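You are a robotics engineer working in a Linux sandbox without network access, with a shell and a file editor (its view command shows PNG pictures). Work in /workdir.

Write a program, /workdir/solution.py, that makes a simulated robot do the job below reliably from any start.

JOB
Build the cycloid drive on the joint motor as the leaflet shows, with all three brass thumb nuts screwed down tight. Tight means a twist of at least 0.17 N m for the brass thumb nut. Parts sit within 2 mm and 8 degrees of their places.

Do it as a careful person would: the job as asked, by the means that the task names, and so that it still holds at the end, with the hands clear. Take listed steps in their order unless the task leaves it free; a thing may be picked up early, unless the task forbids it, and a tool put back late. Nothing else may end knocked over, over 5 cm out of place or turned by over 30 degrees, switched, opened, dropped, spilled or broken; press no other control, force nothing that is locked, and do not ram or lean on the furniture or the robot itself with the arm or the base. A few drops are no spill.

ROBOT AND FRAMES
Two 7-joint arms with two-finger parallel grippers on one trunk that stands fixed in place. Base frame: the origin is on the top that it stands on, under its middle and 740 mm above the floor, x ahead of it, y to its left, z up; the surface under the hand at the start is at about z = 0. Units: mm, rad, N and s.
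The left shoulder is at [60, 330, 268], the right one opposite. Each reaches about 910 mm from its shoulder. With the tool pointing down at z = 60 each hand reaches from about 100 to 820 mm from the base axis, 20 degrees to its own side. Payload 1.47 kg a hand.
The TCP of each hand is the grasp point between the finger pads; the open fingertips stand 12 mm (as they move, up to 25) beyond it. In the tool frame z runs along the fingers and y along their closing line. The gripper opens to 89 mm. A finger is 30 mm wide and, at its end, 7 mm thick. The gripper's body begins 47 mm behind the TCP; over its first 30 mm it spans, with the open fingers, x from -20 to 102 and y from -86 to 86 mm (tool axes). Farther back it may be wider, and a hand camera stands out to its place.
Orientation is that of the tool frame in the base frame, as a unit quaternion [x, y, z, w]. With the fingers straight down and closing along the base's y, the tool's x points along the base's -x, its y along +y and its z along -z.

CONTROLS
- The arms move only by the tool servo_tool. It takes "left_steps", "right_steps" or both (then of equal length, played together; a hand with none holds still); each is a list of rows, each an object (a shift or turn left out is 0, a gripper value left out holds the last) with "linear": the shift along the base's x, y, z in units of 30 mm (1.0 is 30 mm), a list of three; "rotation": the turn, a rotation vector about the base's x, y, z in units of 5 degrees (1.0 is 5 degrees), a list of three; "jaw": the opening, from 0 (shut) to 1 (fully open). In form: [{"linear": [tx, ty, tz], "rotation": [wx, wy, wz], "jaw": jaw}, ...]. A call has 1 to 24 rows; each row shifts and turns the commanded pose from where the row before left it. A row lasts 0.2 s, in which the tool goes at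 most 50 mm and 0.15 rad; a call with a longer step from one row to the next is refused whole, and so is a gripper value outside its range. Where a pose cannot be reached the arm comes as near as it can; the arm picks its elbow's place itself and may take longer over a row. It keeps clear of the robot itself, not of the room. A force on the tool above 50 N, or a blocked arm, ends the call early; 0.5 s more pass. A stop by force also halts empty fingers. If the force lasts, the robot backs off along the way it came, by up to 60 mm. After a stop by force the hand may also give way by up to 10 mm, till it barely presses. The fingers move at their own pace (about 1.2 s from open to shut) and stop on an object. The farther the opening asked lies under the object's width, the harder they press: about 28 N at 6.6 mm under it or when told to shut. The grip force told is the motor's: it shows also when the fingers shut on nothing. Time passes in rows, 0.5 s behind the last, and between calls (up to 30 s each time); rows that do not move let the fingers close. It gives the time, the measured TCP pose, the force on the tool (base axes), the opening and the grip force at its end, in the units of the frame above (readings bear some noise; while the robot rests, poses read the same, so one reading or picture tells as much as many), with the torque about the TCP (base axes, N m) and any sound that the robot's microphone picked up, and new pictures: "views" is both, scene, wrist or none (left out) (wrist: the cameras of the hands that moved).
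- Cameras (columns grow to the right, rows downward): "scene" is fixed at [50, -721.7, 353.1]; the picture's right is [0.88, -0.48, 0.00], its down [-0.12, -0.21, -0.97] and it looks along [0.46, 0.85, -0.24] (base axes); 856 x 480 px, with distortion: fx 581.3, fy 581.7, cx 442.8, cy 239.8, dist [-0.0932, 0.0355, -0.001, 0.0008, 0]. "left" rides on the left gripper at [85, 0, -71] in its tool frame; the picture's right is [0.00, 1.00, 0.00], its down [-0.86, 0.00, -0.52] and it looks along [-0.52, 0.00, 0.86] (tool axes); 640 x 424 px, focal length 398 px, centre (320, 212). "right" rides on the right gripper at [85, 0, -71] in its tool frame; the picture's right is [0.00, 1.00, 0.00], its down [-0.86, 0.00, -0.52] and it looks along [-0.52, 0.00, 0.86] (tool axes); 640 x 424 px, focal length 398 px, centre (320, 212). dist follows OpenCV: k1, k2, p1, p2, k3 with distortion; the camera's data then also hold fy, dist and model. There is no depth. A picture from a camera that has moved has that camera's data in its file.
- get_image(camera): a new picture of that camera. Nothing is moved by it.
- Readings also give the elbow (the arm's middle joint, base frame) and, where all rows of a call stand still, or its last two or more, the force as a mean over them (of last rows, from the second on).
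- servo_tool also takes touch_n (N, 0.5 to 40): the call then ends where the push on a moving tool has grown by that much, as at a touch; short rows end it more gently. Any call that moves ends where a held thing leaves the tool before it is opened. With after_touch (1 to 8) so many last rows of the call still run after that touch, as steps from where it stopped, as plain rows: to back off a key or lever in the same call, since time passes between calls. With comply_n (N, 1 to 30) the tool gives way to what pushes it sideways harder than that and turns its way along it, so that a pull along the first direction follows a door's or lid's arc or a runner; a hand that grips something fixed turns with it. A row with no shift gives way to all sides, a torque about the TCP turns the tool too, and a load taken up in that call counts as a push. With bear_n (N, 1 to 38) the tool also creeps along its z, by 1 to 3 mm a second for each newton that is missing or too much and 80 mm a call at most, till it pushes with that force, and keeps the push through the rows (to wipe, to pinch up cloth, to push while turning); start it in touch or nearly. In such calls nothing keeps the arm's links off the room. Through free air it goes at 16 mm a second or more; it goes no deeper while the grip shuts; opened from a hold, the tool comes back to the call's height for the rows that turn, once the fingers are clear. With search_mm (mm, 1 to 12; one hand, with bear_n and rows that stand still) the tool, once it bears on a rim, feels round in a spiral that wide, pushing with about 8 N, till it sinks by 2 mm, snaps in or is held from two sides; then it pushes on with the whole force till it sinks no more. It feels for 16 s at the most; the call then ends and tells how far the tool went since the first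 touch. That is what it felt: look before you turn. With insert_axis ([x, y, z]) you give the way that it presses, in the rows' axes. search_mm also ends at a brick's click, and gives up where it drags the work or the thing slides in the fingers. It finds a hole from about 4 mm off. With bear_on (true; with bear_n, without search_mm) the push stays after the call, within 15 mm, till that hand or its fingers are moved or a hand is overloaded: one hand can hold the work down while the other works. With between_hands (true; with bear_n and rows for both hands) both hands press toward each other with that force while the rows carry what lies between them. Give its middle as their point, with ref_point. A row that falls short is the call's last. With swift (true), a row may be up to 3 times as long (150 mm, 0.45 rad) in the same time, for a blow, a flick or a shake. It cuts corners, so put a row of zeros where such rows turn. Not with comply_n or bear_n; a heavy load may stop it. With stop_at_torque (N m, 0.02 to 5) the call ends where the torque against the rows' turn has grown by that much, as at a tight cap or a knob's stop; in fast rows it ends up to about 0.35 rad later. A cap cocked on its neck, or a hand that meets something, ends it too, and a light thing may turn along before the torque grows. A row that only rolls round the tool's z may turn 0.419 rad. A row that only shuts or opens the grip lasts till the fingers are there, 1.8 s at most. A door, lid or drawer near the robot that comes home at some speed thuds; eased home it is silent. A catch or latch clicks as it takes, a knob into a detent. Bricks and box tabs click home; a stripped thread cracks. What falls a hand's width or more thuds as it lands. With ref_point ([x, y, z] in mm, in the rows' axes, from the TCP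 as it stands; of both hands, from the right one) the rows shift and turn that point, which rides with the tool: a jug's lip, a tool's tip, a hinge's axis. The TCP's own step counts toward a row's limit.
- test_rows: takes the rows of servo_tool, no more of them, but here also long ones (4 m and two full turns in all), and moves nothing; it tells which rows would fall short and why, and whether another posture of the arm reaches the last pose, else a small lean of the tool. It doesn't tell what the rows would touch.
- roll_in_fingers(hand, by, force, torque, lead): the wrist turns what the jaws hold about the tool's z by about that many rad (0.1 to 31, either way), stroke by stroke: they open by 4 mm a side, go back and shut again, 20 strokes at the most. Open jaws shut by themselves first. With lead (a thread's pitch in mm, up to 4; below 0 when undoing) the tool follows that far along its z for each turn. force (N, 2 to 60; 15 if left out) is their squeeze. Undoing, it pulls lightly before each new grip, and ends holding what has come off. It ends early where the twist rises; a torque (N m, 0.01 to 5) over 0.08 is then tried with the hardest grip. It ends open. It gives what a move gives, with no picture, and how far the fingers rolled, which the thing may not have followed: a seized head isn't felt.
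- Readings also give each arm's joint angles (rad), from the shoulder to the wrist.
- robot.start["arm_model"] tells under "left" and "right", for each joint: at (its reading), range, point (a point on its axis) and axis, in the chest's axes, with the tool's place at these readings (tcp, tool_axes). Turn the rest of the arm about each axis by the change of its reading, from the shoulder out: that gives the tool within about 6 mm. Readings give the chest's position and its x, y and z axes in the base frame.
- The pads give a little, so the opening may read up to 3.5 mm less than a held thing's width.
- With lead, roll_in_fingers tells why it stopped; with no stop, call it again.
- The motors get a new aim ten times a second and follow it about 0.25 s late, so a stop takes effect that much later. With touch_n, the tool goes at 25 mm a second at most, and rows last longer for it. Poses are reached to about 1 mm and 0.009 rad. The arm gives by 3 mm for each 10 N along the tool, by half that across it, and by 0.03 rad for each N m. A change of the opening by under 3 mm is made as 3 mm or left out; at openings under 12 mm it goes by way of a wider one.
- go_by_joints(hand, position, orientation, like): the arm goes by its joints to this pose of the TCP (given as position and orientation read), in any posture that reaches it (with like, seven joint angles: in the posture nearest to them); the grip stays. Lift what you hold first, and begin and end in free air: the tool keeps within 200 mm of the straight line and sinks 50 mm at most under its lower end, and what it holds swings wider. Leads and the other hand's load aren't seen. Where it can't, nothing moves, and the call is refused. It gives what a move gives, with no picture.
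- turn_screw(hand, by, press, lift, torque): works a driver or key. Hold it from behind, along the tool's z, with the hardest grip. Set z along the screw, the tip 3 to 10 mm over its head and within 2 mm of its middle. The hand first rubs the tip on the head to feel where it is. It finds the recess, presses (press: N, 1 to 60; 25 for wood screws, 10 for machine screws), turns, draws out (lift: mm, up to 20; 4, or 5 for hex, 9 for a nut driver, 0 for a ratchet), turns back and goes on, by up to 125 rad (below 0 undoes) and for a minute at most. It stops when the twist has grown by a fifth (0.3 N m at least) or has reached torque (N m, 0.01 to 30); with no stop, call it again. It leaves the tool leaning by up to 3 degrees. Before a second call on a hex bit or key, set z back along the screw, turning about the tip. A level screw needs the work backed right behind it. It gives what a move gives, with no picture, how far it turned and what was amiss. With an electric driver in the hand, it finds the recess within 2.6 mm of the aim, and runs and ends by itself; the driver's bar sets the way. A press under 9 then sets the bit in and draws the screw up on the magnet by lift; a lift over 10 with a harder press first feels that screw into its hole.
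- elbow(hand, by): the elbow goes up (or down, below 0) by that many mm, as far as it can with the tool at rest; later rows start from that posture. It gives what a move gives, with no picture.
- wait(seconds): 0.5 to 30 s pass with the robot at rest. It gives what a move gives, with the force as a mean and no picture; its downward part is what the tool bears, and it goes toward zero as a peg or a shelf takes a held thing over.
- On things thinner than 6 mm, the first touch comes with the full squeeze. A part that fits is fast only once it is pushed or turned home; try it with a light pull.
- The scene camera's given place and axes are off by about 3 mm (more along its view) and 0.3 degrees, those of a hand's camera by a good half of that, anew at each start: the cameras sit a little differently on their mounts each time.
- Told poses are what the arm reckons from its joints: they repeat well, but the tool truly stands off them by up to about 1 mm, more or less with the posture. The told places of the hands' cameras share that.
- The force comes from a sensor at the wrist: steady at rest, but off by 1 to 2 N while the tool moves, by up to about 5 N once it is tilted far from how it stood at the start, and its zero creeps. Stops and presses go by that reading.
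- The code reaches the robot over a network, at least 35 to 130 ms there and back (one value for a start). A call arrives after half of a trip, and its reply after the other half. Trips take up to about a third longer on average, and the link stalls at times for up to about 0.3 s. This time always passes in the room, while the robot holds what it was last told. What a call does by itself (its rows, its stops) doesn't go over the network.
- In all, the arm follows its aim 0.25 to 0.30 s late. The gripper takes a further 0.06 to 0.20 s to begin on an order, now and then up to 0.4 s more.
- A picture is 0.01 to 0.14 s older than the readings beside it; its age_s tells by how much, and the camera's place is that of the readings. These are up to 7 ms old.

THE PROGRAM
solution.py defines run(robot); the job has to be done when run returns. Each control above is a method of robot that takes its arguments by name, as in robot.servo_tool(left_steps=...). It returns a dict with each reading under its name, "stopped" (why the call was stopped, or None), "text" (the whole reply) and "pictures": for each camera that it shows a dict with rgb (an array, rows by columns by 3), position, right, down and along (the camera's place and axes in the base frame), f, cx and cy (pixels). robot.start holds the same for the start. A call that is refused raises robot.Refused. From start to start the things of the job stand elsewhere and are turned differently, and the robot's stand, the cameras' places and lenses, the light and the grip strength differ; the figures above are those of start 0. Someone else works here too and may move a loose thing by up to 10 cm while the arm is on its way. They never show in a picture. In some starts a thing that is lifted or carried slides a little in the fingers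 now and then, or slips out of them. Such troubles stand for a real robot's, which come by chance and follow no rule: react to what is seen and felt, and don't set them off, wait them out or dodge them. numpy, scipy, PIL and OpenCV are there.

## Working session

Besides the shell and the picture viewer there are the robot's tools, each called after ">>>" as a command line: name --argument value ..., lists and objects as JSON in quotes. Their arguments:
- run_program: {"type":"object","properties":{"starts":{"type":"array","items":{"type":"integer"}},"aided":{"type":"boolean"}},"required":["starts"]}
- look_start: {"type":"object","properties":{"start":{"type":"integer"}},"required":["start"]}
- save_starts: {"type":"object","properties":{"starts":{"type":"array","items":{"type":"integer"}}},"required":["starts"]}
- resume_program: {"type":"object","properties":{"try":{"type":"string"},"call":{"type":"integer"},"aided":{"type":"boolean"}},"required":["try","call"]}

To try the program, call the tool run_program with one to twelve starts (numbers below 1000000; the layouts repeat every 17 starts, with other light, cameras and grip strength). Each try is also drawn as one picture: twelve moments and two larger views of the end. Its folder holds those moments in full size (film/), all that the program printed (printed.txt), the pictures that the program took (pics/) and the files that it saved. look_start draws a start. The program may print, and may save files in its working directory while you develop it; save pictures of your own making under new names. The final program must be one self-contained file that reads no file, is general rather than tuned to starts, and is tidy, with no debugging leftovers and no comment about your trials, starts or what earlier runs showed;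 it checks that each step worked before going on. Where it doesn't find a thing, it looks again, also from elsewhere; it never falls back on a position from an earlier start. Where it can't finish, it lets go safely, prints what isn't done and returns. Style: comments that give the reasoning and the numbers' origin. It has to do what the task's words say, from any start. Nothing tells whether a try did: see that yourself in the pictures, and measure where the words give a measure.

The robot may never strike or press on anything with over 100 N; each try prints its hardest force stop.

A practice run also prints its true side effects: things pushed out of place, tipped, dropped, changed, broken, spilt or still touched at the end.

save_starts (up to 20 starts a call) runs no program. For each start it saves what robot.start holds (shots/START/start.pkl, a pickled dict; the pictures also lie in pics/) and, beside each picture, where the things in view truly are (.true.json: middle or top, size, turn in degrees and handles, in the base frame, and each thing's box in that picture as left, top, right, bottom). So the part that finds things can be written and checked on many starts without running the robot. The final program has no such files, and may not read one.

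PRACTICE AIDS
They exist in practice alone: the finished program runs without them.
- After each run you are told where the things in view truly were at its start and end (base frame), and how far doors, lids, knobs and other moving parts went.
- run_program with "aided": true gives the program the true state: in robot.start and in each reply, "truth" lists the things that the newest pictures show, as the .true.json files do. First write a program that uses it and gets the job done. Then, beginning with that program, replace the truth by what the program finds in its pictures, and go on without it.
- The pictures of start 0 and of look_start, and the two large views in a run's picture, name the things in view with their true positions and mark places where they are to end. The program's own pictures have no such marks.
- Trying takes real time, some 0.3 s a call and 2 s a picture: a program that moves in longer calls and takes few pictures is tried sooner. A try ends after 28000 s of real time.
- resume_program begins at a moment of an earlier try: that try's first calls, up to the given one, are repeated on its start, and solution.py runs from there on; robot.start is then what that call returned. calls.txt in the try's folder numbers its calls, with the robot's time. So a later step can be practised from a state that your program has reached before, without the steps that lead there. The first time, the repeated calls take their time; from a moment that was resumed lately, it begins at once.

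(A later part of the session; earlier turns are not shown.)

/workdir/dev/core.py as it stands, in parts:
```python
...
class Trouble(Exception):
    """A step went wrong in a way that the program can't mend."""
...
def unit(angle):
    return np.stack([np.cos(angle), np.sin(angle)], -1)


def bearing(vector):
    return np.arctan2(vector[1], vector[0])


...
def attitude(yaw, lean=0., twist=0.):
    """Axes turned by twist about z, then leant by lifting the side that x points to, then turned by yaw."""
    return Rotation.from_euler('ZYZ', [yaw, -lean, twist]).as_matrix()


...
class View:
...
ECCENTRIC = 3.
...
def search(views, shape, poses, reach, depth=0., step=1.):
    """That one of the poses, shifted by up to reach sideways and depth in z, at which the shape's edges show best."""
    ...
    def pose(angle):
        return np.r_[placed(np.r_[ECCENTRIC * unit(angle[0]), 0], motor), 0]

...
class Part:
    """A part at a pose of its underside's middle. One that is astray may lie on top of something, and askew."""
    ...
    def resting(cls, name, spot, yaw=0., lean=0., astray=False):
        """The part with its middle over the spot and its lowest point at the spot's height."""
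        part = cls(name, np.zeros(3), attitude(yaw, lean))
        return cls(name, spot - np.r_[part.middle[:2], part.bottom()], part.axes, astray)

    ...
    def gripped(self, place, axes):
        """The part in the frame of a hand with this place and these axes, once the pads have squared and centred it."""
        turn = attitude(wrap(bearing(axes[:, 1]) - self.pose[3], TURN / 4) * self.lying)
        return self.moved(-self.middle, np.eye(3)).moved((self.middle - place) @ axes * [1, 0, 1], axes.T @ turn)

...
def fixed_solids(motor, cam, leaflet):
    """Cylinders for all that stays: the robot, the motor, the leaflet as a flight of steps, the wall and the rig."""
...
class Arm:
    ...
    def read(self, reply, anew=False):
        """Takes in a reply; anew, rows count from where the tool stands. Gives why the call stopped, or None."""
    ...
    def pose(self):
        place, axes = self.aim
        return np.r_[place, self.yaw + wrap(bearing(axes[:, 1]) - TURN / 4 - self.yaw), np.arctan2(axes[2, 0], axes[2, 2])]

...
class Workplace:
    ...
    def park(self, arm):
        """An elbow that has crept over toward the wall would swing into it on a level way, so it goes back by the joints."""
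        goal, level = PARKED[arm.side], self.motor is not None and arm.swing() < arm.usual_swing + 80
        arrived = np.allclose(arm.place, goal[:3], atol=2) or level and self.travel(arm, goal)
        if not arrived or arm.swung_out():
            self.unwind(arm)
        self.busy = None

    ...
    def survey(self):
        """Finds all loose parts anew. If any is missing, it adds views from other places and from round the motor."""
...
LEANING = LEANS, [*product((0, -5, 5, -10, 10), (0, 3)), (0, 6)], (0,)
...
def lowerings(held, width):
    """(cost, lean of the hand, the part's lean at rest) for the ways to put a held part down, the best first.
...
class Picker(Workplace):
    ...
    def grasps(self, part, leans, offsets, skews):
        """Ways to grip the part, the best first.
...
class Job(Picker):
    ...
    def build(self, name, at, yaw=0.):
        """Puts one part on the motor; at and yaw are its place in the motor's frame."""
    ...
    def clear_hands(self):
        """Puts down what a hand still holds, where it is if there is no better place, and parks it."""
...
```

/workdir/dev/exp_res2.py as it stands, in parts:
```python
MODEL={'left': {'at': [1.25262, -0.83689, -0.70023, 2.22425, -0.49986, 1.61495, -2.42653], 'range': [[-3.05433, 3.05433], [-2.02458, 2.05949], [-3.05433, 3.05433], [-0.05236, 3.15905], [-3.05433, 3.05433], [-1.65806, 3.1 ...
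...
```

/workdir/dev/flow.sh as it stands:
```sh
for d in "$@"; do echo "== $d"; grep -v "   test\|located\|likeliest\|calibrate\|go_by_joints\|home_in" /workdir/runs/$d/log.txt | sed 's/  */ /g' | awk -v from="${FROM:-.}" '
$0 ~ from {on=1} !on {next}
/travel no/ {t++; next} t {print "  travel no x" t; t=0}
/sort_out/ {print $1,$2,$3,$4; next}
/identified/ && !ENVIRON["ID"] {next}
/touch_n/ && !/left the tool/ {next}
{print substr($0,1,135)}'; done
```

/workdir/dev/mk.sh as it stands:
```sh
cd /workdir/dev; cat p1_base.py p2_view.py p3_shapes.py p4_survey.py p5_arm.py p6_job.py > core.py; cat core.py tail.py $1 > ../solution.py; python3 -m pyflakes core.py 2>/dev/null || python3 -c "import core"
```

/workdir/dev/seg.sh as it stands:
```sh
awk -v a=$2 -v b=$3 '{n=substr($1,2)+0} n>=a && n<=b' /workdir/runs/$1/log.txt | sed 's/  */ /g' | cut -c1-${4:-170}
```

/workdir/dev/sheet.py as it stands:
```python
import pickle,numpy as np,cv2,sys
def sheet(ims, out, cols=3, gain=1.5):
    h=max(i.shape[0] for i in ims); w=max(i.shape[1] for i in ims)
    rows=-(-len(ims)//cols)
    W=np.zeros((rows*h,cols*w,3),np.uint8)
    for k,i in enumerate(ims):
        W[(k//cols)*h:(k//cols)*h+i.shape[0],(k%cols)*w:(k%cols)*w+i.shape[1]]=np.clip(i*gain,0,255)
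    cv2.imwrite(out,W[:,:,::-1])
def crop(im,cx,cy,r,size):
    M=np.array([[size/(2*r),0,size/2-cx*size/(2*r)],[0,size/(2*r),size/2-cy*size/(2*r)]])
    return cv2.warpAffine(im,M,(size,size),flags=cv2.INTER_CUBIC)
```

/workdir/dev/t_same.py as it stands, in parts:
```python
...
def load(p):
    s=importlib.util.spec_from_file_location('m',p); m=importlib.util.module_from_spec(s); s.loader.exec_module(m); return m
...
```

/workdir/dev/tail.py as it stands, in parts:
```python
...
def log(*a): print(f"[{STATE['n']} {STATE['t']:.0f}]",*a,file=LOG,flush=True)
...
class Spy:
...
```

```bash
cd /workdir/dev; cat > t_flip2.py <<'E'
from dv import *
import re
S=pickle.load(open('/workdir/shots/0/start.pkl','rb'))
class R: start=S
N={'co':'cover','di':'disc','nu':'nut','ro':'roller','la':'large bearing','hu':'hub','sm':'small bearing'}
for run,xy in (('044_start88',(242,-122)),('044_start91',(392,-98))):
    L=open(f'/workdir/runs/{run}/log.txt').read()
    m=re.findall(r'calibrate (\w+) motor \[(.*?)\] (\S+) mount \[(.*?)\] cam (\S+) leaflet \[(.*?)\]',L); s=re.search(r'sort_out 16/16 (.*)',L)
    j=Job(R); j.motor=np.r_[np.array(m[1][1].split(),float),0,float(m[1][2])]; j.fixed=fixed_solids(j.motor,np.radians(float(m[1][4])),np.array(m[1][5].split(),float))
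    j.loose=[Part.resting(N[a],np.r_[float(x),float(y),0]) for a,x,y in re.findall(r'(\w\w)\((-?\d+),(-?\d+)\)',s[1]) if a not in('di','ro','sm')]
    p=Part.resting('disc',np.r_[xy,0],0,np.pi); j.loose.append(p)
    g=j.grasps(p,*LEANING); print(run,j.motor,len(g))
    for x in g[:3]: print(x.cost,x.arm.side,x.pose,x.width,x.opening,x.rest)
    for x in [x for x in g if x.rest==0][:3]:
        held=p.gripped(x.pose[:3],attitude(*x.pose[3:])); print('rest0',x.cost,x.arm.side,x.pose,lowerings(held,x.width))
E
python3 t_flip2.py; grep -n "DROPPED disc" /workdir/runs/044_start88/log.txt /workdir/runs/044_start91/log.txt; cat exp_res2.py; sh seg.sh 044_start88 195 240 | grep -v "   test" | head -40
```

```text
044_start88 [334.66  28.6    0.     0.01] 1417
10.055304366056625 right [ 242.   -122.     28.6     0.52    0.  ] 68 78 3.141592653589793
10.117774502919595 right [ 243.52 -122.88   31.61   -0.52   -0.7 ] 68 78 0
10.317103753855774 right [ 242.   -122.     28.6     0.26    0.  ] 68 78 3.141592653589793
rest0 10.117774502919595 right [ 243.52 -122.88   31.61   -0.52   -0.7 ] [(np.float64(11.482741228718346), 1.15, 0), (np.float64(20.700000168587394), -0.7, 3.141592653589793), (np.float64(21.400000000000023), -0.6, 3.141592653589793)]
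rest0 10.643553153358953 right [ 243.7  -121.55   31.61    0.26   -0.7 ] [(np.float64(11.482741228718346), 1.15, 0), (np.float64(20.700000168587394), -0.7, 3.141592653589793), (np.float64(21.400000000000023), -0.6, 3.141592653589793)]
rest0 10.973108250624158 right [ 243.24 -123.24   31.61   -0.79   -0.7 ] [(np.float64(11.482741228718348), 1.15, 0), (np.float64(20.7), -0.7, 3.141592653589793), (np.float64(21.400000000000006), -0.6, 3.141592653589793), (np.float64(22.449999999999992), -0.45, 3.141592653589793)]
044_start91 [334.88  29.81   0.     0.  ] 1389
8.854420549226052 right [392.   -98.    28.6    1.05   0.  ] 68 78 3.141592653589793
9.516219937025195 right [392.   -98.    28.6    1.31   0.  ] 68 78 3.141592653589793
9.639818712623502 right [392.   -98.    28.6    1.83   0.  ] 68 78 3.141592653589793
rest0 12.403338714908003 right [393.52 -98.88  31.61  -0.52  -0.7 ] [(np.float64(11.482741228718348), 1.15, 0), (np.float64(20.700000168587394), -0.7, 3.141592653589793), (np.float64(21.400000000000023), -0.6, 3.141592653589793)]
rest0 13.68088359471162 right [ 390.56 -103.39   28.39   -1.83   -0.7 ] [(np.float64(11.482741228718345), 1.15, 0), (np.float64(20.700000206476545), -0.7, 3.141592653589793), (np.float64(21.40000000000003), -0.6, 3.141592653589793)]
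rest0 14.241440138279218 right [ 396.83 -100.79   28.39   -0.52   -0.7 ] [(np.float64(11.482741228718348), 1.15, 0), (np.float64(20.70000011920929), -0.7, 3.141592653589793), (np.float64(21.400000000000013), -0.6, 3.141592653589793), (np.float64(22.449999999999996), -0.45, 3.141592653589793)]
/workdir/runs/044_start88/log.txt:54:[197 254] DROPPED disc [304.3 -11.2 131. ] 0
/workdir/runs/044_start91/log.txt:50:[191 267] DROPPED disc [324.1  -9.8 132. ] 0
MODEL={'left': {'at': [1.25262, -0.83689, -0.70023, 2.22425, -0.49986, 1.61495, -2.42653], 'range': [[-3.05433, 3.05433], [-2.02458, 2.05949], [-3.05433, 3.05433], [-0.05236, 3.15905], [-3.05433, 3.05433], [-1.65806, 3.10669], [-3.05433, 3.05433]], 'point': [[60.0, 330.0, 0.0], [60.0, 330.0, 0.0], [-8.1, 536.7, 196.3], [32.5, 521.7, 226.1], [313.0, 327.4, 309.0], [313.0, 327.4, 309.0], [370.4, 277.6, 212.0]], 'axis': [[0.0, 0.0, -1.0], [0.9498, 0.3129, 0.0], [0.2323, -0.7053, -0.6697], [0.5912, 0.6492, -0.4786], [-0.7545, 0.6549, -0.0437], [0.6555, 0.7552, 0.0004], [0.0, -0.0005, 1.0]], 'slides': [False, False, False, False, False, False, False], 'tcp': [370.4, 277.7, 62.2], 'tool_axes': [[-1.0, -0.0003, 0.0], [-0.0003, 1.0, 0.0005], [0.0, 0.0005, -1.0]]}, 'right': {'at': [0.75049, -0.28501, 0.08343, 1.92964, 0.02321, 1.49592, -2.31326], 'range': [[-3.05433, 3.05433], [-2.02458, 2.05949], [-3.05433, 3.05433], [-0.05236, 3.15905], [-3.05433, 3.05433], [-1.65806, 3.10669], [-3.05433, 3.05433]], 'point': [[60.0, -330.0, 0.0], [60.0, -330.0, 0.0], [-0.2, -386.2, 281.2], [33.5, -348.7, 295.9], [266.9, -91.5, 347.6], [266.9, -91.5, 347.6], [318.2, -35.5, 250.6]], 'axis': [[0.0, 0.0, 1.0], [-0.682, 0.7314, 0.0], [-0.2056, -0.1917, 0.9597], [-0.7381, 0.6743, -0.0234], [0.6739, 0.7351, -0.0747], [-0.7372, 0.6757, -0.0004], [0.0003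, -0.0002, -1.0]], 'slides': [False, False, False, False, False, False, False], 'tcp': [318.3, -35.5, 100.8], 'tool_axes': [[-1.0, -0.0006, -0.0003], [-0.0006, 1.0, -0.0002], [0.0003, -0.0002, -1.0]]}}

def run(robot):
    r=Spy(robot); st=dict(robot.wait(seconds=.5)); st.setdefault('arm_model',MODEL); r.start=st
    j=Job(r); L=j.arms[0]; j.motor=np.array([335,-20,0,0.]); j.fixed=fixed_solids(j.motor,0,np.array([560,74,0,0.])); L.usual_swing=-160; j.busy=L
    j.park(L); log(L.pose(),L.elbow,STATE['elbow'])
[197 254] DROPPED disc [304.3 -11.2 131. ] 0
[197 254] travel RAISED Missed()
[225 286] located cover [ 491.83 -125.16 12.5 ] tilt 0.00 yaw 1.23 d [-0.17 -1.16 -0. ] share 0.61
[225 286] likeliest nut [ 0.61 176. 204. 0. ]
[225 286] sort_out 15/15 co(492,-125) di(238,-122) nu(410,200) nu(506,-12) nu(176,204) ro(332,140) ro(332,278) ro(544,184) ro(160,368) ro(432,76) ro(436,324) ro(202,150) 
[228 301] approach disc [ 238. -122. 14.] tilt 0.00 yaw 0.00 right [ 238. -122. 35.3 0.52 0. ] cost -9.9 elbow [ -97. -371.1 517.9] swing 93
[230 302] identified disc [ 239.52 -124.52 14.08] tilt 0.00 yaw 0.46 share 0.77
[233 305] identified disc [ 239.39 -124.62 14.2 ] tilt 0.00 yaw 0.46 share 0.49
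[234 307] examine RAISED Missed()
[236 311] go_by_joints right {} [400.3, -340.4, 359.7] [0.1, 0.5, 0.2] 40.0 []
[238 313] go_by_joints left {} [400.3, 340.1, 359.9] [0.2, -0.1, 0.2] 0.0 []
```

```bash
cd /workdir/dev; head -1 exp_res2.py > exp_res3.py; cat >> exp_res3.py <<'E'

def run(robot):
    r=Spy(robot); st=dict(robot.wait(seconds=.5)); st.setdefault('arm_model',MODEL); r.start=st
    j=Job(r); j.wanted['small bearing']=0
    try:
        for arm in j.arms[::-1]: j.park(arm)
        j.survey(); cam=bearing(j.cam)
        _b=j.pick; cnt=[0]
        def pick(name):
            cnt[0]+=1
            if cnt[0]>5: raise Trouble('enough')
            return _b(name)
        j.pick=pick
        j.build('disc', ECCENTRIC * unit(cam), (np.pi - cam) / 7); j.clear_hands()
    except Trouble as e: log('TROUBLE',e)
    finally:
        for p in PICS.values(): p['rgb']=cv2.imencode('.png',p['rgb'])[1]
        pickle.dump((PICS,list(TRUTH.values())),open('P.pkl','wb'))
E
sh mk.sh exp_res3.py; sed -n 195,201p /workdir/runs/044_start88/calls.txt | cut -c1-150
```

```text
195 250.2 s test_rows
196 252.6 s servo_tool
197 253.6 s servo_tool
198 253.8 s test_rows
199 258.6 s servo_tool
200 260.0 s servo_tool
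201 261.1 s wait
```

>>> resume_program --try "044_start88" --call 198 --aided true

```text
start 88: the program ran to its end; ended at 538 s after 207 calls; force stops 0; side effects: none; picture: runs/045_start88/film.png
truly, at the start (base frame, mm): bronze roller middle [545.0, 184.0, 7.0], turned 163.0 degrees; bronze roller middle [160.0, 367.0, 7.0], turned 73.0 degrees; bronze roller middle [482.0, 256.0, 7.0], turned 147.0 degrees; bronze roller middle [436.0, 323.0, 7.0], turned -34.0 degrees; bronze roller middle [434.0, 76.0, 7.0], turned -107.0 degrees; bronze roller middle [332.0, 140.0, 7.0], turned -89.0 degrees; bronze roller middle [332.0, 278.0, 7.0], turned 176.0 degrees; bronze roller middle [203.0, 150.0, 7.0], turned -6.0 degrees; small bearing middle [462.0, -9.0, 7.0], turned 89.0 degrees; large bearing middle [400.0, -331.0, 5.0], turned -55.0 degrees; lobed disc middle [218.0, -94.0, 9.0], turned 160.0 degrees; output hub middle [264.0, -262.0, 25.0], turned 79.0 degrees; three-armed cover middle [478.0, -127.0, 9.0], turned 100.0 degrees; brass thumb nut middle [507.0, -13.0, 7.0], turned 147.0 degrees; brass thumb nut middle [410.0, 199.0, 7.0], turned -161.0 degrees; brass thumb nut middle [174.0, 201.0, 7.0], turned 103.0 degrees
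truly, at the end (base frame, mm): bronze roller middle [545.0, 184.0, 7.0], turned 163.0 degrees; bronze roller middle [160.0, 367.0, 7.0], turned 73.0 degrees; bronze roller middle [482.0, 256.0, 7.0], turned 147.0 degrees; bronze roller middle [436.0, 323.0, 7.0], turned -34.0 degrees; bronze roller middle [434.0, 76.0, 7.0], turned -107.0 degrees; bronze roller middle [332.0, 140.0, 7.0], turned -89.0 degrees; bronze roller middle [332.0, 278.0, 7.0], turned 176.0 degrees; bronze roller middle [203.0, 150.0, 7.0], turned -6.0 degrees; large bearing middle [400.0, -331.0, 5.0], turned -55.0 degrees; lobed disc middle [335.0, 26.0, 55.0], turned 64.0 degrees; output hub middle [264.0, -262.0, 25.0], turned 79.0 degrees; three-armed cover middle [478.0, -127.0, 9.0], turned 100.0 degrees; brass thumb nut middle [507.0, -13.0, 7.0], turned 147.0 degrees; brass thumb nut middle [410.0, 199.0, 7.0], turned -161.0 degrees; brass thumb nut middle [174.0, 201.0, 7.0], turned 103.0 degrees
```

```bash
cd /workdir/dev; FROM=sort_out ID=1 sh flow.sh 045_start88 | head -40; sh mk.sh
```

```text
== 045_start88
[87 355] sort_out 15/15
[88 370] stretch 4 21 [ 74. -291.1 562.8]
[92 375] approach disc [ 238. -122. 14.] tilt 0.00 yaw 0.00 right [ 238. -122. 35.3 1.05 0. ] cost -12.0 elbow [-135.9 -324. 492. ] swi
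[94 376] identified disc [ 242.2 -122.77 3.94] tilt 3.14 yaw -1.92 share 0.93
[97 379] identified disc [ 242.39 -122.61 4.04] tilt 3.14 yaw -1.03 share 0.91
[98 380] examine REPLAN
[99 382] pick None
[102 401] stretch 9 18 [ -23. -329.9 553.8]
[104 403] stretch 4 9 [ 59.9 -323. 566.1]
[106 406] stretch 4 5 [ 90.8 -320.9 563.8]
[108 407] approach disc [ 242.39 -122.61 4.04] tilt 3.14 yaw -1.03 right [ 243.92 -123.49 31.64 -0.52 -0.7 ] cost 8.1 elbow [ 110.1 -31
[110 408] identified disc [ 242.25 -122.82 3.82] tilt 3.14 yaw -0.83 share 0.94
[113 412] identified disc [ 242.22 -122.83 4. ] tilt 3.14 yaw -0.41 share 0.94
[120 423] pick disc [ 16.94 -0. -22.72] tilt 2.44 yaw 3.14 w 69.1 at [ 268.7 -138.6 66. ]
[120 423] stretch 4 20 [ 124.2 -309. 558.1]
[122 425] stretch 4 16 [ 78. -310. 564.]
[124 427] stretch 8 12 [ 37. -303.1 564. ]
[131 435] set_aside disc [ 413.47 -220.66 14. ] tilt 0.00 yaw -2.23 hand [ 336.47 -155.79 64.6 -0.7 1.15]
[136 449] approach disc [ 413.47 -220.66 14. ] tilt 0.00 yaw -2.23 right [ 413.47 -220.66 35.3 0.26 0. ] cost -13.8 elbow [ 21. -326. 5
[138 450] identified disc [ 418.08 -211.99 14. ] tilt 0.00 yaw -2.30 share 0.25
[139 452] examine RAISED Missed()
[167 486] sort_out 15/15
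[170 502] approach disc [ 392. -210. 14.] tilt 0.00 yaw 0.00 right [ 392. -210. 35.3 0.26 0. ] cost -11.5 elbow [ 5. -334.9 561. ] swin
[172 503] identified disc [ 388.62 -208.32 13.95] tilt 0.00 yaw 0.68 share 0.87
[175 506] identified disc [ 389.07 -207.92 13.82] tilt 0.00 yaw 0.68 share 0.85
[180 513] pick disc [ -0.2 0. -20.98] tilt 0.01 yaw 0.42 w 29.5 at [ 389.4 -207.4 50.7]
[182 514] stretch 4 18 [ 99.9 -313.1 562.2]
[184 516] stretch 4 14 [ 115.1 -304. 559. ]
[186 518] stretch 4 10 [ 110.9 -296.9 558.8]
[188 519] stretch 4 6 [ 106.1 -291.1 558.8]
[196 527] insert disc True yaw 1.16 off [ 0.29 0.37 -0.46] w 29.5
[200 530] stretch 4 20 [ 102. -283.1 559.1]
[202 533] stretch 4 16 [ 62.8 -303.9 564.9]
```

View /workdir/runs/045_start88/film.png

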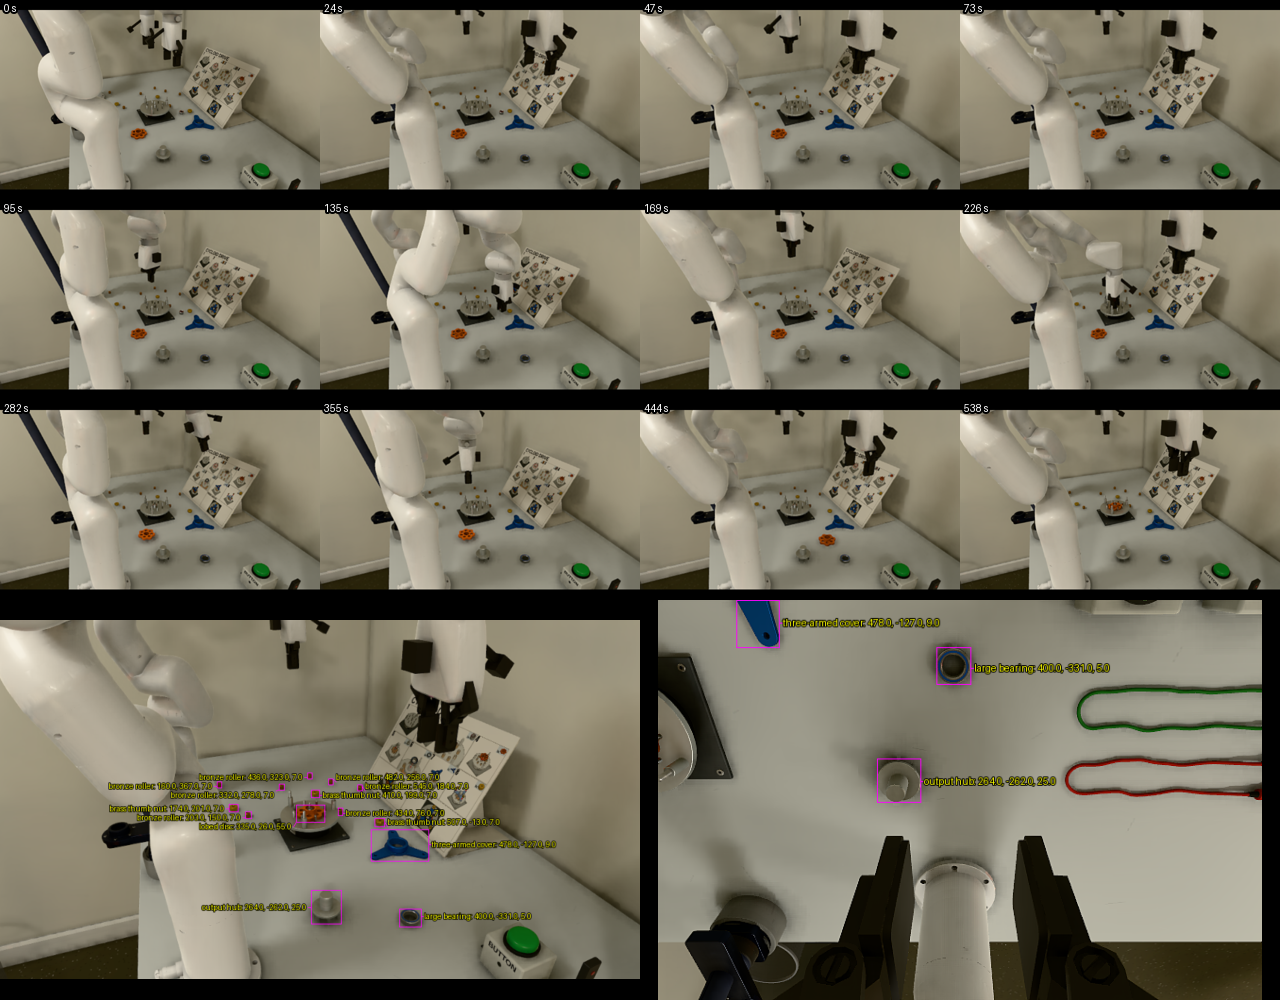

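>>> run_program --starts '[97,98,99,100,101,102,103,104,105,106,107,108]'

```text
start 97: the program ran to its end; ended at 1653 s after 774 calls; force stops 0; side effects: none; picture: runs/046_start97/film.png
truly, at the start (base frame, mm): bronze roller middle [417.0, 260.0, 7.0], turned -24.0 degrees; bronze roller middle [312.0, 120.0, 7.0], turned -155.0 degrees; bronze roller middle [267.0, 91.0, 7.0], turned -158.0 degrees; bronze roller middle [495.0, 371.0, 7.0], turned 143.0 degrees; bronze roller middle [209.0, 362.0, 7.0], turned 113.0 degrees; bronze roller middle [444.0, -99.0, 7.0], turned 76.0 degrees; bronze roller middle [162.0, 182.0, 7.0], turned -133.0 degrees; bronze roller middle [351.0, 426.0, 7.0], turned 135.0 degrees; small bearing middle [86.0, -27.0, 7.0], turned 41.0 degrees; large bearing middle [169.0, 24.0, 5.0], turned 65.0 degrees; lobed disc middle [443.0, 32.0, 9.0], turned -87.0 degrees; output hub middle [160.0, -224.0, 25.0], turned 165.0 degrees; three-armed cover middle [336.0, -223.0, 9.0], turned 84.0 degrees; brass thumb nut middle [350.0, 248.0, 7.0], turned 38.0 degrees; brass thumb nut middle [372.0, 151.0, 7.0], turned 80.0 degrees; brass thumb nut middle [251.0, 242.0, 7.0], turned -25.0 degrees
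truly, at the end (base frame, mm): bronze roller middle [245.0, -20.0, 53.0], turned -92.0 degrees; bronze roller middle [313.0, 8.0, 53.0], turned -163.0 degrees; bronze roller middle [325.0, -20.0, 53.0], turned 131.0 degrees; bronze roller middle [285.0, -60.0, 53.0], turned 60.0 degrees; bronze roller middle [257.0, -48.0, 53.0], turned 56.0 degrees; bronze roller middle [257.0, 8.0, 53.0], turned -155.0 degrees; bronze roller middle [313.0, -49.0, 53.0], turned 159.0 degrees; large bearing middle [285.0, -20.0, 74.0], turned 57.0 degrees; lobed disc middle [287.0, -22.0, 55.0], turned -141.0 degrees; output hub middle [285.0, -20.0, 73.0], turned 116.0 degrees; three-armed cover middle [278.0, -33.0, 80.0], turned 150.0 degrees; brass thumb nut middle [253.0, -75.0, 83.0], turned -6.0 degrees; brass thumb nut middle [348.0, -20.0, 83.0], turned 33.0 degrees; brass thumb nut middle [254.0, 34.0, 83.0], turned -100.0 degrees
The drive is built and its three nuts are tight.

start 98: the program ran to its end; ended at 1605 s after 945 calls; force stops 0; side effects: none; picture: runs/046_start98/film.png
truly, at the start (base frame, mm): bronze roller middle [229.0, 239.0, 7.0], turned 33.0 degrees; bronze roller middle [405.0, -196.0, 7.0], turned -73.0 degrees; bronze roller middle [397.0, 27.0, 7.0], turned -38.0 degrees; bronze roller middle [442.0, 121.0, 7.0], turned 74.0 degrees; bronze roller middle [226.0, -145.0, 7.0], turned 162.0 degrees; bronze roller middle [305.0, 168.0, 7.0], turned -155.0 degrees; bronze roller middle [345.0, 205.0, 7.0], turned 18.0 degrees; bronze roller middle [125.0, 135.0, 7.0], turned 129.0 degrees; small bearing middle [152.0, 3.0, 7.0], turned -133.0 degrees; large bearing middle [253.0, 50.0, 5.0], turned -134.0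 degrees; lobed disc middle [487.0, -63.0, 9.0], turned 62.0 degrees; output hub middle [495.0, -291.0, 25.0], turned -57.0 degrees; three-armed cover middle [286.0, -241.0, 9.0], turned -175.0 degrees; brass thumb nut middle [157.0, 58.0, 7.0], turned 35.0 degrees; brass thumb nut middle [299.0, 227.0, 7.0], turned 91.0 degrees; brass thumb nut middle [447.0, 304.0, 7.0], turned 85.0 degrees
truly, at the end (base frame, mm): bronze roller middle [363.0, -98.0, 53.0], turned -56.0 degrees; bronze roller middle [375.0, -70.0, 53.0], turned -131.0 degrees; bronze roller middle [307.0, -42.0, 53.0], turned 173.0 degrees; bronze roller middle [364.0, -42.0, 53.0], turned -146.0 degrees; bronze roller middle [295.0, -70.0, 53.0], turned 152.0 degrees; bronze roller middle [335.0, -110.0, 53.0], turned 99.0 degrees; large bearing middle [335.0, -70.0, 74.0], turned -149.0 degrees; lobed disc middle [336.0, -74.0, 55.0], turned 112.0 degrees; output hub middle [335.0, -70.0, 73.0], turned 9.0 degrees; three-armed cover middle [328.0, -84.0, 80.0], turned 150.0 degrees; brass thumb nut middle [398.0, -70.0, 83.0], turned -23.0 degrees; brass thumb nut middle [303.0, -16.0, 83.0], turned 52.0 degrees; brass thumb nut middle [303.0, -125.0, 83.0], turned 146.0 degrees
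The drive is built and its three nuts are tight.

start 99: the program ran to its end; ended at 1490 s after 777 calls; force stops 0; side effects: none; picture: runs/046_start99/film.png
truly, at the start (base frame, mm): bronze roller middle [480.0, 116.0, 7.0], turned -147.0 degrees; bronze roller middle [128.0, 241.0, 7.0], turned 34.0 degrees; bronze roller middle [150.0, -46.0, 7.0], turned -59.0 degrees; bronze roller middle [249.0, 259.0, 7.0], turned 40.0 degrees; bronze roller middle [177.0, 237.0, 7.0], turned 52.0 degrees; bronze roller middle [201.0, -127.0, 7.0], turned -84.0 degrees; bronze roller middle [203.0, 84.0, 7.0], turned 100.0 degrees; bronze roller middle [363.0, 223.0, 7.0], turned 51.0 degrees; small bearing middle [167.0, 10.0, 7.0], turned 27.0 degrees; large bearing middle [187.0, -345.0, 5.0], turned 75.0 degrees; lobed disc middle [83.0, -140.0, 9.0], turned -91.0 degrees; output hub middle [350.0, -266.0, 25.0], turned -111.0 degrees; three-armed cover middle [414.0, -65.0, 9.0], turned 61.0 degrees; brass thumb nut middle [385.0, 88.0, 7.0], turned -84.0 degrees; brass thumb nut middle [318.0, 262.0, 7.0], turned 69.0 degrees; brass thumb nut middle [242.0, 132.0, 7.0], turned -153.0 degrees
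truly, at the end (base frame, mm): bronze roller middle [257.0, -42.0, 53.0], turned 100.0 degrees; bronze roller middle [313.0, -98.0, 53.0], turned -72.0 degrees; bronze roller middle [314.0, -42.0, 53.0], turned -37.0 degrees; bronze roller middle [285.0, -110.0, 53.0], turned 25.0 degrees; bronze roller middle [257.0, -99.0, 53.0], turned 20.0 degrees; bronze roller middle [325.0, -70.0, 53.0], turned -152.0 degrees; bronze roller middle [285.0, -30.0, 53.0], turned 32.0 degrees; bronze roller middle [245.0, -70.0, 53.0], turned -16.0 degrees; large bearing middle [285.0, -71.0, 74.0], turned 120.0 degrees; lobed disc middle [284.0, -72.0, 55.0], turned -90.0 degrees; output hub middle [285.0, -70.0, 73.0], turned -90.0 degrees; three-armed cover middle [277.0, -57.0, 80.0], turned 30.0 degrees; brass thumb nut middle [348.0, -70.0, 83.0], turned -131.0 degrees; brass thumb nut middle [253.0, -125.0, 83.0], turned -7.0 degrees; brass thumb nut middle [253.0, -16.0, 83.0], turned 169.0 degrees; cycloid drive leaflet middle [614.0, -136.0, 133.0], turned -89.0 degrees
The drive is built and its three nuts are tight.

start 100: the program ran to its end; ended at 1387 s after 700 calls; force stops 0; side effects: none; picture: runs/046_start100/film.png
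truly, at the start (base frame, mm): bronze roller middle [440.0, 46.0, 7.0], turned 155.0 degrees; bronze roller middle [562.0, 344.0, 7.0], turned 116.0 degrees; bronze roller middle [437.0, 408.0, 7.0], turned -35.0 degrees; bronze roller middle [344.0, 260.0, 7.0], turned 118.0 degrees; bronze roller middle [441.0, 110.0, 7.0], turned -166.0 degrees; bronze roller middle [394.0, 248.0, 7.0], turned -65.0 degrees; bronze roller middle [277.0, 483.0, 7.0], turned -99.0 degrees; small bearing middle [478.0, -8.0, 7.0], turned 13.0 degrees; large bearing middle [377.0, -107.0, 5.0], turned -30.0 degrees; lobed disc middle [212.0, -53.0, 9.0], turned 162.0 degrees; output hub middle [284.0, -158.0, 25.0], turned -24.0 degrees; three-armed cover middle [455.0, -243.0, 9.0], turned 159.0 degrees; brass thumb nut middle [295.0, 276.0, 7.0], turned -165.0 degrees; brass thumb nut middle [384.0, 424.0, 7.0], turned -76.0 degrees; brass thumb nut middle [266.0, 424.0, 7.0], turned 41.0 degrees; cycloid drive leaflet middle [636.0, 82.0, 133.0], turned -96.0 degrees
truly, at the end (base frame, mm): bronze roller middle [295.0, 80.0, 53.0], turned -30.0 degrees; bronze roller middle [363.0, 108.0, 53.0], turned 133.0 degrees; bronze roller middle [335.0, 40.0, 53.0], turned -41.0 degrees; bronze roller middle [306.0, 52.0, 53.0], turned -124.0 degrees; bronze roller middle [375.0, 80.0, 53.0], turned 179.0 degrees; bronze roller middle [363.0, 51.0, 53.0], turned -92.0 degrees; large bearing middle [336.0, 80.0, 74.0], turned -8.0 degrees; lobed disc middle [336.0, 76.0, 55.0], turned 168.0 degrees; output hub middle [335.0, 80.0, 73.0], turned -38.0 degrees; three-armed cover middle [327.0, 66.0, 80.0], turned 151.0 degrees; brass thumb nut middle [398.0, 80.0, 83.0], turned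 150.0 degrees; brass thumb nut middle [304.0, 134.0, 83.0], turned -150.0 degrees; brass thumb nut middle [304.0, 25.0, 83.0], turned -64.0 degrees; cycloid drive leaflet middle [636.0, 82.0, 133.0], turned -96.0 degrees
The drive is built and its three nuts are tight.

start 101: the program ran to its end; ended at 1474 s after 694 calls; force stops 0; side effects: none; picture: runs/046_start101/film.png
truly, at the start (base frame, mm): bronze roller middle [409.0, 46.0, 7.0], turned 67.0 degrees; bronze roller middle [246.0, 265.0, 7.0], turned 33.0 degrees; bronze roller middle [365.0, 129.0, 7.0], turned 121.0 degrees; bronze roller middle [400.0, 123.0, 7.0], turned -152.0 degrees; bronze roller middle [293.0, 108.0, 7.0], turned 3.0 degrees; bronze roller middle [373.0, 53.0, 7.0], turned 10.0 degrees; bronze roller middle [201.0, 16.0, 7.0], turned 90.0 degrees; bronze roller middle [520.0, 43.0, 7.0], turned -154.0 degrees; small bearing middle [206.0, -135.0, 7.0], turned -44.0 degrees; large bearing middle [179.0, -239.0, 5.0], turned 169.0 degrees; lobed disc middle [329.0, -267.0, 9.0], turned -43.0 degrees; output hub middle [508.0, -76.0, 25.0], turned -37.0 degrees; three-armed cover middle [476.0, -285.0, 9.0], turned -98.0 degrees; brass thumb nut middle [148.0, -39.0, 7.0], turned -5.0 degrees; brass thumb nut middle [341.0, 211.0, 7.0], turned 142.0 degrees; brass thumb nut middle [421.0, 242.0, 7.0], turned 160.0 degrees
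truly, at the end (base frame, mm): bronze roller middle [363.0, -42.0, 53.0], turned 60.0 degrees; bronze roller middle [363.0, -99.0, 53.0], turned 27.0 degrees; bronze roller middle [295.0, -70.0, 53.0], turned 68.0 degrees; bronze roller middle [306.0, -98.0, 53.0], turned 163.0 degrees; bronze roller middle [307.0, -42.0, 53.0], turned -59.0 degrees; bronze roller middle [375.0, -70.0, 53.0], turned 50.0 degrees; bronze roller middle [335.0, -110.0, 53.0], turned -41.0 degrees; large bearing middle [335.0, -70.0, 74.0], turned 132.0 degrees; lobed disc middle [333.0, -73.0, 55.0], turned 14.0 degrees; output hub middle [335.0, -70.0, 73.0], turned -38.0 degrees; three-armed cover middle [351.0, -70.0, 80.0], turned -90.0 degrees; brass thumb nut middle [398.0, -70.0, 83.0], turned -65.0 degrees; brass thumb nut middle [303.0, -16.0, 83.0], turned 94.0 degrees; brass thumb nut middle [303.0, -125.0, 83.0], turned 91.0 degrees
The drive is built and its three nuts are tight.

start 102: the program ran to its end; ended at 1546 s after 777 calls; force stops 0; side effects: none; picture: runs/046_start102/film.png
truly, at the start (base frame, mm): bronze roller middle [397.0, 255.0, 7.0], turned -110.0 degrees; bronze roller middle [221.0, 187.0, 7.0], turned 35.0 degrees; bronze roller middle [102.0, 256.0, 7.0], turned 118.0 degrees; bronze roller middle [553.0, 264.0, 7.0], turned 132.0 degrees; bronze roller middle [392.0, 136.0, 7.0], turned -126.0 degrees; bronze roller middle [360.0, 454.0, 7.0], turned 80.0 degrees; bronze roller middle [363.0, 354.0, 7.0], turned -90.0 degrees; bronze roller middle [425.0, 188.0, 7.0], turned -5.0 degrees; small bearing middle [266.0, -175.0, 7.0], turned 74.0 degrees; large bearing middle [488.0, 16.0, 5.0], turned -72.0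 degrees; lobed disc middle [332.0, -166.0, 9.0], turned -86.0 degrees; output hub middle [174.0, -219.0, 25.0], turned 143.0 degrees; three-armed cover middle [471.0, -170.0, 9.0], turned -89.0 degrees; brass thumb nut middle [198.0, -113.0, 7.0], turned 128.0 degrees; brass thumb nut middle [421.0, 373.0, 7.0], turned -65.0 degrees; brass thumb nut middle [262.0, 131.0, 7.0], turned -130.0 degrees
truly, at the end (base frame, mm): bronze roller middle [307.0, 58.0, 53.0], turned -28.0 degrees; bronze roller middle [295.0, 30.0, 53.0], turned 99.0 degrees; bronze roller middle [335.0, -11.0, 53.0], turned 69.0 degrees; bronze roller middle [375.0, 30.0, 53.0], turned 160.0 degrees; bronze roller middle [364.0, 2.0, 53.0], turned 102.0 degrees; bronze roller middle [306.0, 2.0, 53.0], turned -160.0 degrees; large bearing middle [335.0, 30.0, 74.0], turned -56.0 degrees; lobed disc middle [335.0, 28.0, 55.0], turned -91.0 degrees; output hub middle [335.0, 30.0, 73.0], turned 166.0 degrees; three-armed cover middle [351.0, 30.0, 80.0], turned -90.0 degrees; brass thumb nut middle [304.0, 84.0, 83.0], turned 105.0 degrees; brass thumb nut middle [303.0, -25.0, 83.0], turned -144.0 degrees; brass thumb nut middle [398.0, 30.0, 83.0], turned 167.0 degrees
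The drive is built and its three nuts are tight.

start 103: the program ran to its end; ended at 1490 s after 827 calls; force stops 0; side effects: none; picture: runs/046_start103/film.png
truly, at the start (base frame, mm): bronze roller middle [448.0, 132.0, 7.0], turned -132.0 degrees; bronze roller middle [381.0, 278.0, 7.0], turned -77.0 degrees; bronze roller middle [196.0, 221.0, 7.0], turned -14.0 degrees; bronze roller middle [323.0, 224.0, 7.0], turned -44.0 degrees; bronze roller middle [523.0, 52.0, 7.0], turned -118.0 degrees; bronze roller middle [491.0, -8.0, 7.0], turned -136.0 degrees; bronze roller middle [278.0, 272.0, 7.0], turned 82.0 degrees; bronze roller middle [470.0, 45.0, 7.0], turned 144.0 degrees; small bearing middle [141.0, 55.0, 7.0], turned -31.0 degrees; large bearing middle [136.0, -182.0, 5.0], turned 144.0 degrees; lobed disc middle [347.0, -124.0, 9.0], turned -70.0 degrees; output hub middle [331.0, -236.0, 25.0], turned 86.0 degrees; three-armed cover middle [474.0, -185.0, 9.0], turned -94.0 degrees; brass thumb nut middle [277.0, 149.0, 7.0], turned -88.0 degrees; brass thumb nut middle [315.0, 415.0, 7.0], turned 179.0 degrees; brass thumb nut middle [208.0, 93.0, 7.0], turned -30.0 degrees
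truly, at the end (base frame, mm): bronze roller middle [363.0, 1.0, 53.0], turned -25.0 degrees; bronze roller middle [295.0, 30.0, 53.0], turned -110.0 degrees; bronze roller middle [307.0, 58.0, 53.0], turned -59.0 degrees; bronze roller middle [335.0, -11.0, 53.0], turned 86.0 degrees; bronze roller middle [375.0, 30.0, 53.0], turned 100.0 degrees; large bearing middle [335.0, 30.0, 74.0], turned 112.0 degrees; lobed disc middle [334.0, 26.0, 55.0], turned 12.0 degrees; output hub middle [335.0, 30.0, 73.0], turned 115.0 degrees; three-armed cover middle [351.0, 30.0, 80.0], turned -90.0 degrees; brass thumb nut middle [398.0, 30.0, 83.0], turned -117.0 degrees; brass thumb nut middle [303.0, -25.0, 83.0], turned 88.0 degrees; brass thumb nut middle [304.0, 84.0, 83.0], turned -38.0 degrees
The drive is built and its three nuts are tight.

start 104: the program ran to its end; ended at 1342 s after 668 calls; force stops 0; side effects: none; picture: runs/046_start104/film.png
truly, at the start (base frame, mm): bronze roller middle [523.0, 314.0, 7.0], turned -16.0 degrees; bronze roller middle [448.0, 249.0, 7.0], turned 36.0 degrees; bronze roller middle [379.0, 285.0, 7.0], turned -81.0 degrees; bronze roller middle [397.0, 169.0, 7.0], turned 62.0 degrees; bronze roller middle [289.0, 376.0, 7.0], turned 168.0 degrees; bronze roller middle [224.0, 348.0, 7.0], turned -162.0 degrees; bronze roller middle [415.0, 384.0, 7.0], turned 131.0 degrees; bronze roller middle [487.0, 314.0, 7.0], turned 155.0 degrees; small bearing middle [142.0, -224.0, 7.0], turned 144.0 degrees; large bearing middle [297.0, -312.0, 5.0], turned 156.0 degrees; lobed disc middle [480.0, 131.0, 9.0], turned 68.0 degrees; output hub middle [174.0, -156.0, 25.0], turned 163.0 degrees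; three-armed cover middle [435.0, -174.0, 9.0], turned -19.0 degrees; brass thumb nut middle [456.0, 47.0, 7.0], turned -60.0 degrees; brass thumb nut middle [220.0, 113.0, 7.0], turned 155.0 degrees; brass thumb nut middle [347.0, 469.0, 7.0], turned -142.0 degrees
truly, at the end (base frame, mm): bronze roller middle [375.0, 30.0, 53.0], turned 92.0 degrees; bronze roller middle [335.0, -11.0, 53.0], turned 131.0 degrees; bronze roller middle [295.0, 30.0, 53.0], turned 115.0 degrees; bronze roller middle [363.0, 1.0, 53.0], turned 153.0 degrees; bronze roller middle [307.0, 58.0, 53.0], turned -130.0 degrees; large bearing middle [335.0, 30.0, 74.0], turned -152.0 degrees; lobed disc middle [334.0, 26.0, 55.0], turned 14.0 degrees; output hub middle [335.0, 30.0, 73.0], turned 168.0 degrees; three-armed cover middle [327.0, 43.0, 80.0], turned 30.0 degrees; brass thumb nut middle [398.0, 30.0, 83.0], turned -83.0 degrees; brass thumb nut middle [304.0, 84.0, 83.0], turned 147.0 degrees; brass thumb nut middle [303.0, -25.0, 83.0], turned 112.0 degrees
The drive is built and its three nuts are tight.

start 105: the program ran to its end; ended at 1615 s after 815 calls; force stops 0; side effects: none; picture: runs/046_start105/film.png
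truly, at the start (base frame, mm): bronze roller middle [545.0, 184.0, 7.0], turned 163.0 degrees; bronze roller middle [482.0, 256.0, 7.0], turned 147.0 degrees; bronze roller middle [436.0, 323.0, 7.0], turned -34.0 degrees; bronze roller middle [434.0, 76.0, 7.0], turned -107.0 degrees; bronze roller middle [332.0, 140.0, 7.0], turned -89.0 degrees; bronze roller middle [332.0, 278.0, 7.0], turned 176.0 degrees; bronze roller middle [203.0, 150.0, 7.0], turned -6.0 degrees; small bearing middle [462.0, -9.0, 7.0], turned 89.0 degrees; large bearing middle [400.0, -331.0, 5.0], turned -55.0 degrees; lobed disc middle [218.0, -94.0, 9.0], turned 160.0 degrees; output hub middle [264.0, -262.0, 25.0], turned 79.0 degrees; three-armed cover middle [478.0, -127.0, 9.0], turned 100.0 degrees; brass thumb nut middle [507.0, -13.0, 7.0], turned 147.0 degrees; brass thumb nut middle [410.0, 199.0, 7.0], turned -161.0 degrees; brass thumb nut middle [174.0, 201.0, 7.0], turned 103.0 degrees; cycloid drive leaflet middle [669.0, 9.0, 133.0], turned -90.0 degrees
truly, at the end (base frame, mm): bronze roller middle [295.0, 30.0, 53.0], turned -130.0 degrees; bronze roller middle [363.0, 1.0, 53.0], turned 89.0 degrees; bronze roller middle [307.0, 2.0, 53.0], turned 50.0 degrees; bronze roller middle [335.0, -10.0, 53.0], turned -61.0 degrees; bronze roller middle [375.0, 30.0, 53.0], turned -99.0 degrees; bronze roller middle [307.0, 58.0, 53.0], turned -102.0 degrees; large bearing middle [335.0, 30.0, 74.0], turned -49.0 degrees; lobed disc middle [336.0, 27.0, 55.0], turned 167.0 degrees; output hub middle [335.0, 30.0, 73.0], turned 116.0 degrees; three-armed cover middle [328.0, 16.0, 80.0], turned 150.0 degrees; brass thumb nut middle [398.0, 30.0, 83.0], turned 97.0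 degrees; brass thumb nut middle [304.0, 84.0, 83.0], turned 148.0 degrees; brass thumb nut middle [303.0, -25.0, 83.0], turned 73.0 degrees
The drive is built and its three nuts are tight.

start 106: the program ran to its end; ended at 1605 s after 861 calls; force stops 0; side effects: none; picture: runs/046_start106/film.png
truly, at the start (base frame, mm): bronze roller middle [492.0, -87.0, 7.0], turned 83.0 degrees; bronze roller middle [459.0, 245.0, 7.0], turned -134.0 degrees; bronze roller middle [530.0, 175.0, 7.0], turned -61.0 degrees; bronze roller middle [524.0, 136.0, 7.0], turned -28.0 degrees; bronze roller middle [243.0, 232.0, 7.0], turned 103.0 degrees; bronze roller middle [222.0, 302.0, 7.0], turned 145.0 degrees; bronze roller middle [633.0, 230.0, 7.0], turned -46.0 degrees; bronze roller middle [290.0, 250.0, 7.0], turned -132.0 degrees; small bearing middle [522.0, 34.0, 7.0], turned -115.0 degrees; large bearing middle [194.0, -211.0, 5.0], turned -41.0 degrees; lobed disc middle [245.0, 146.0, 9.0], turned 72.0 degrees; output hub middle [238.0, -103.0, 25.0], turned -160.0 degrees; three-armed cover middle [401.0, -148.0, 9.0], turned -87.0 degrees; brass thumb nut middle [371.0, 343.0, 7.0], turned 103.0 degrees; brass thumb nut middle [449.0, 149.0, 7.0], turned 71.0 degrees; brass thumb nut middle [421.0, 260.0, 7.0], turned -174.0 degrees
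truly, at the end (base frame, mm): bronze roller middle [375.0, 30.0, 53.0], turned -157.0 degrees; bronze roller middle [295.0, 30.0, 53.0], turned 143.0 degrees; bronze roller middle [335.0, -10.0, 53.0], turned -82.0 degrees; bronze roller middle [363.0, 58.0, 53.0], turned -111.0 degrees; bronze roller middle [306.0, 2.0, 53.0], turned 90.0 degrees; bronze roller middle [363.0, 1.0, 53.0], turned -22.0 degrees; bronze roller middle [307.0, 58.0, 53.0], turned 138.0 degrees; large bearing middle [335.0, 30.0, 74.0], turned -12.0 degrees; lobed disc middle [334.0, 26.0, 55.0], turned 65.0 degrees; output hub middle [335.0, 30.0, 73.0], turned -142.0 degrees; three-armed cover middle [350.0, 30.0, 80.0], turned -90.0 degrees; brass thumb nut middle [303.0, -25.0, 83.0], turned 30.0 degrees; brass thumb nut middle [398.0, 30.0, 83.0], turned 39.0 degrees; brass thumb nut middle [304.0, 84.0, 83.0], turned 101.0 degrees
The drive is built and its three nuts are tight.

start 107: the program ran to its end; ended at 1578 s after 835 calls; force stops 0; side effects: none; picture: runs/046_start107/film.png
truly, at the start (base frame, mm): bronze roller middle [304.0, 99.0, 7.0], turned -83.0 degrees; bronze roller middle [175.0, 121.0, 7.0], turned -101.0 degrees; bronze roller middle [399.0, 130.0, 7.0], turned -29.0 degrees; bronze roller middle [292.0, 356.0, 7.0], turned -171.0 degrees; bronze roller middle [466.0, -145.0, 7.0], turned 96.0 degrees; bronze roller middle [223.0, -82.0, 7.0], turned -176.0 degrees; bronze roller middle [205.0, 268.0, 7.0], turned 46.0 degrees; bronze roller middle [481.0, 139.0, 7.0], turned 149.0 degrees; small bearing middle [338.0, -343.0, 7.0], turned 41.0 degrees; large bearing middle [510.0, -24.0, 5.0], turned -77.0 degrees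; lobed disc middle [204.0, -177.0, 9.0], turned -154.0 degrees; output hub middle [141.0, -12.0, 25.0], turned 56.0 degrees; three-armed cover middle [458.0, -266.0, 9.0], turned -96.0 degrees; brass thumb nut middle [232.0, 114.0, 7.0], turned 88.0 degrees; brass thumb nut middle [150.0, 233.0, 7.0], turned -90.0 degrees; brass thumb nut middle [212.0, 325.0, 7.0], turned -21.0 degrees
truly, at the end (base frame, mm): bronze roller middle [375.0, -20.0, 53.0], turned -143.0 degrees; bronze roller middle [295.0, -20.0, 53.0], turned -123.0 degrees; bronze roller middle [335.0, 20.0, 53.0], turned -36.0 degrees; bronze roller middle [363.0, -49.0, 53.0], turned -141.0 degrees; bronze roller middle [307.0, 8.0, 53.0], turned 121.0 degrees; bronze roller middle [363.0, 8.0, 53.0], turned -126.0 degrees; bronze roller middle [335.0, -60.0, 53.0], turned 54.0 degrees; bronze roller middle [306.0, -49.0, 53.0], turned 120.0 degrees; large bearing middle [335.0, -20.0, 74.0], turned -175.0 degrees; lobed disc middle [334.0, -22.0, 55.0], turned -38.0 degrees; output hub middle [335.0, -20.0, 73.0], turned 65.0 degrees; three-armed cover middle [350.0, -20.0, 80.0], turned -90.0 degrees; brass thumb nut middle [398.0, -20.0, 83.0], turned 96.0 degrees; brass thumb nut middle [304.0, 34.0, 83.0], turned -125.0 degrees; brass thumb nut middle [303.0, -75.0, 83.0], turned -107.0 degrees
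The drive is built and its three nuts are tight.

start 108: the program ran to its end; ended at 1540 s after 780 calls; force stops 0; side effects: none; picture: runs/046_start108/film.png
truly, at the start (base frame, mm): bronze roller middle [286.0, 249.0, 7.0], turned 40.0 degrees; bronze roller middle [412.0, 161.0, 7.0], turned 3.0 degrees; bronze roller middle [439.0, 334.0, 7.0], turned 61.0 degrees; bronze roller middle [181.0, 122.0, 7.0], turned -127.0 degrees; bronze roller middle [214.0, -71.0, 7.0], turned 75.0 degrees; bronze roller middle [451.0, -24.0, 7.0], turned 50.0 degrees; bronze roller middle [357.0, 201.0, 7.0], turned -177.0 degrees; bronze roller middle [136.0, 199.0, 7.0], turned 85.0 degrees; small bearing middle [222.0, 50.0, 7.0], turned -180.0 degrees; large bearing middle [161.0, -21.0, 5.0], turned -76.0 degrees; lobed disc middle [238.0, -178.0, 9.0], turned -148.0 degrees; output hub middle [442.0, -303.0, 25.0], turned -87.0 degrees; three-armed cover middle [417.0, -183.0, 9.0], turned 15.0 degrees; brass thumb nut middle [570.0, 298.0, 7.0], turned -166.0 degrees; brass thumb nut middle [469.0, 226.0, 7.0], turned 23.0 degrees; brass thumb nut middle [462.0, 29.0, 7.0], turned 148.0 degrees
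truly, at the end (base frame, mm): bronze roller middle [307.0, 1.0, 53.0], turned -21.0 degrees; bronze roller middle [364.0, 58.0, 53.0], turned -5.0 degrees; bronze roller middle [363.0, 1.0, 53.0], turned 98.0 degrees; bronze roller middle [295.0, 30.0, 53.0], turned -150.0 degrees; bronze roller middle [375.0, 30.0, 53.0], turned 36.0 degrees; bronze roller middle [307.0, 58.0, 53.0], turned 117.0 degrees; bronze roller middle [335.0, -10.0, 53.0], turned 80.0 degrees; large bearing middle [335.0, 30.0, 74.0], turned -69.0 degrees; lobed disc middle [337.0, 28.0, 55.0], turned -141.0 degrees; output hub middle [335.0, 30.0, 73.0], turned -39.0 degrees; three-armed cover middle [327.0, 43.0, 80.0], turned 30.0 degrees; brass thumb nut middle [303.0, -25.0, 83.0], turned 42.0 degrees; brass thumb nut middle [304.0, 84.0, 83.0], turned -56.0 degrees; brass thumb nut middle [398.0, 30.0, 83.0], turned 125.0 degrees
The drive is built and its three nuts are tight.
```

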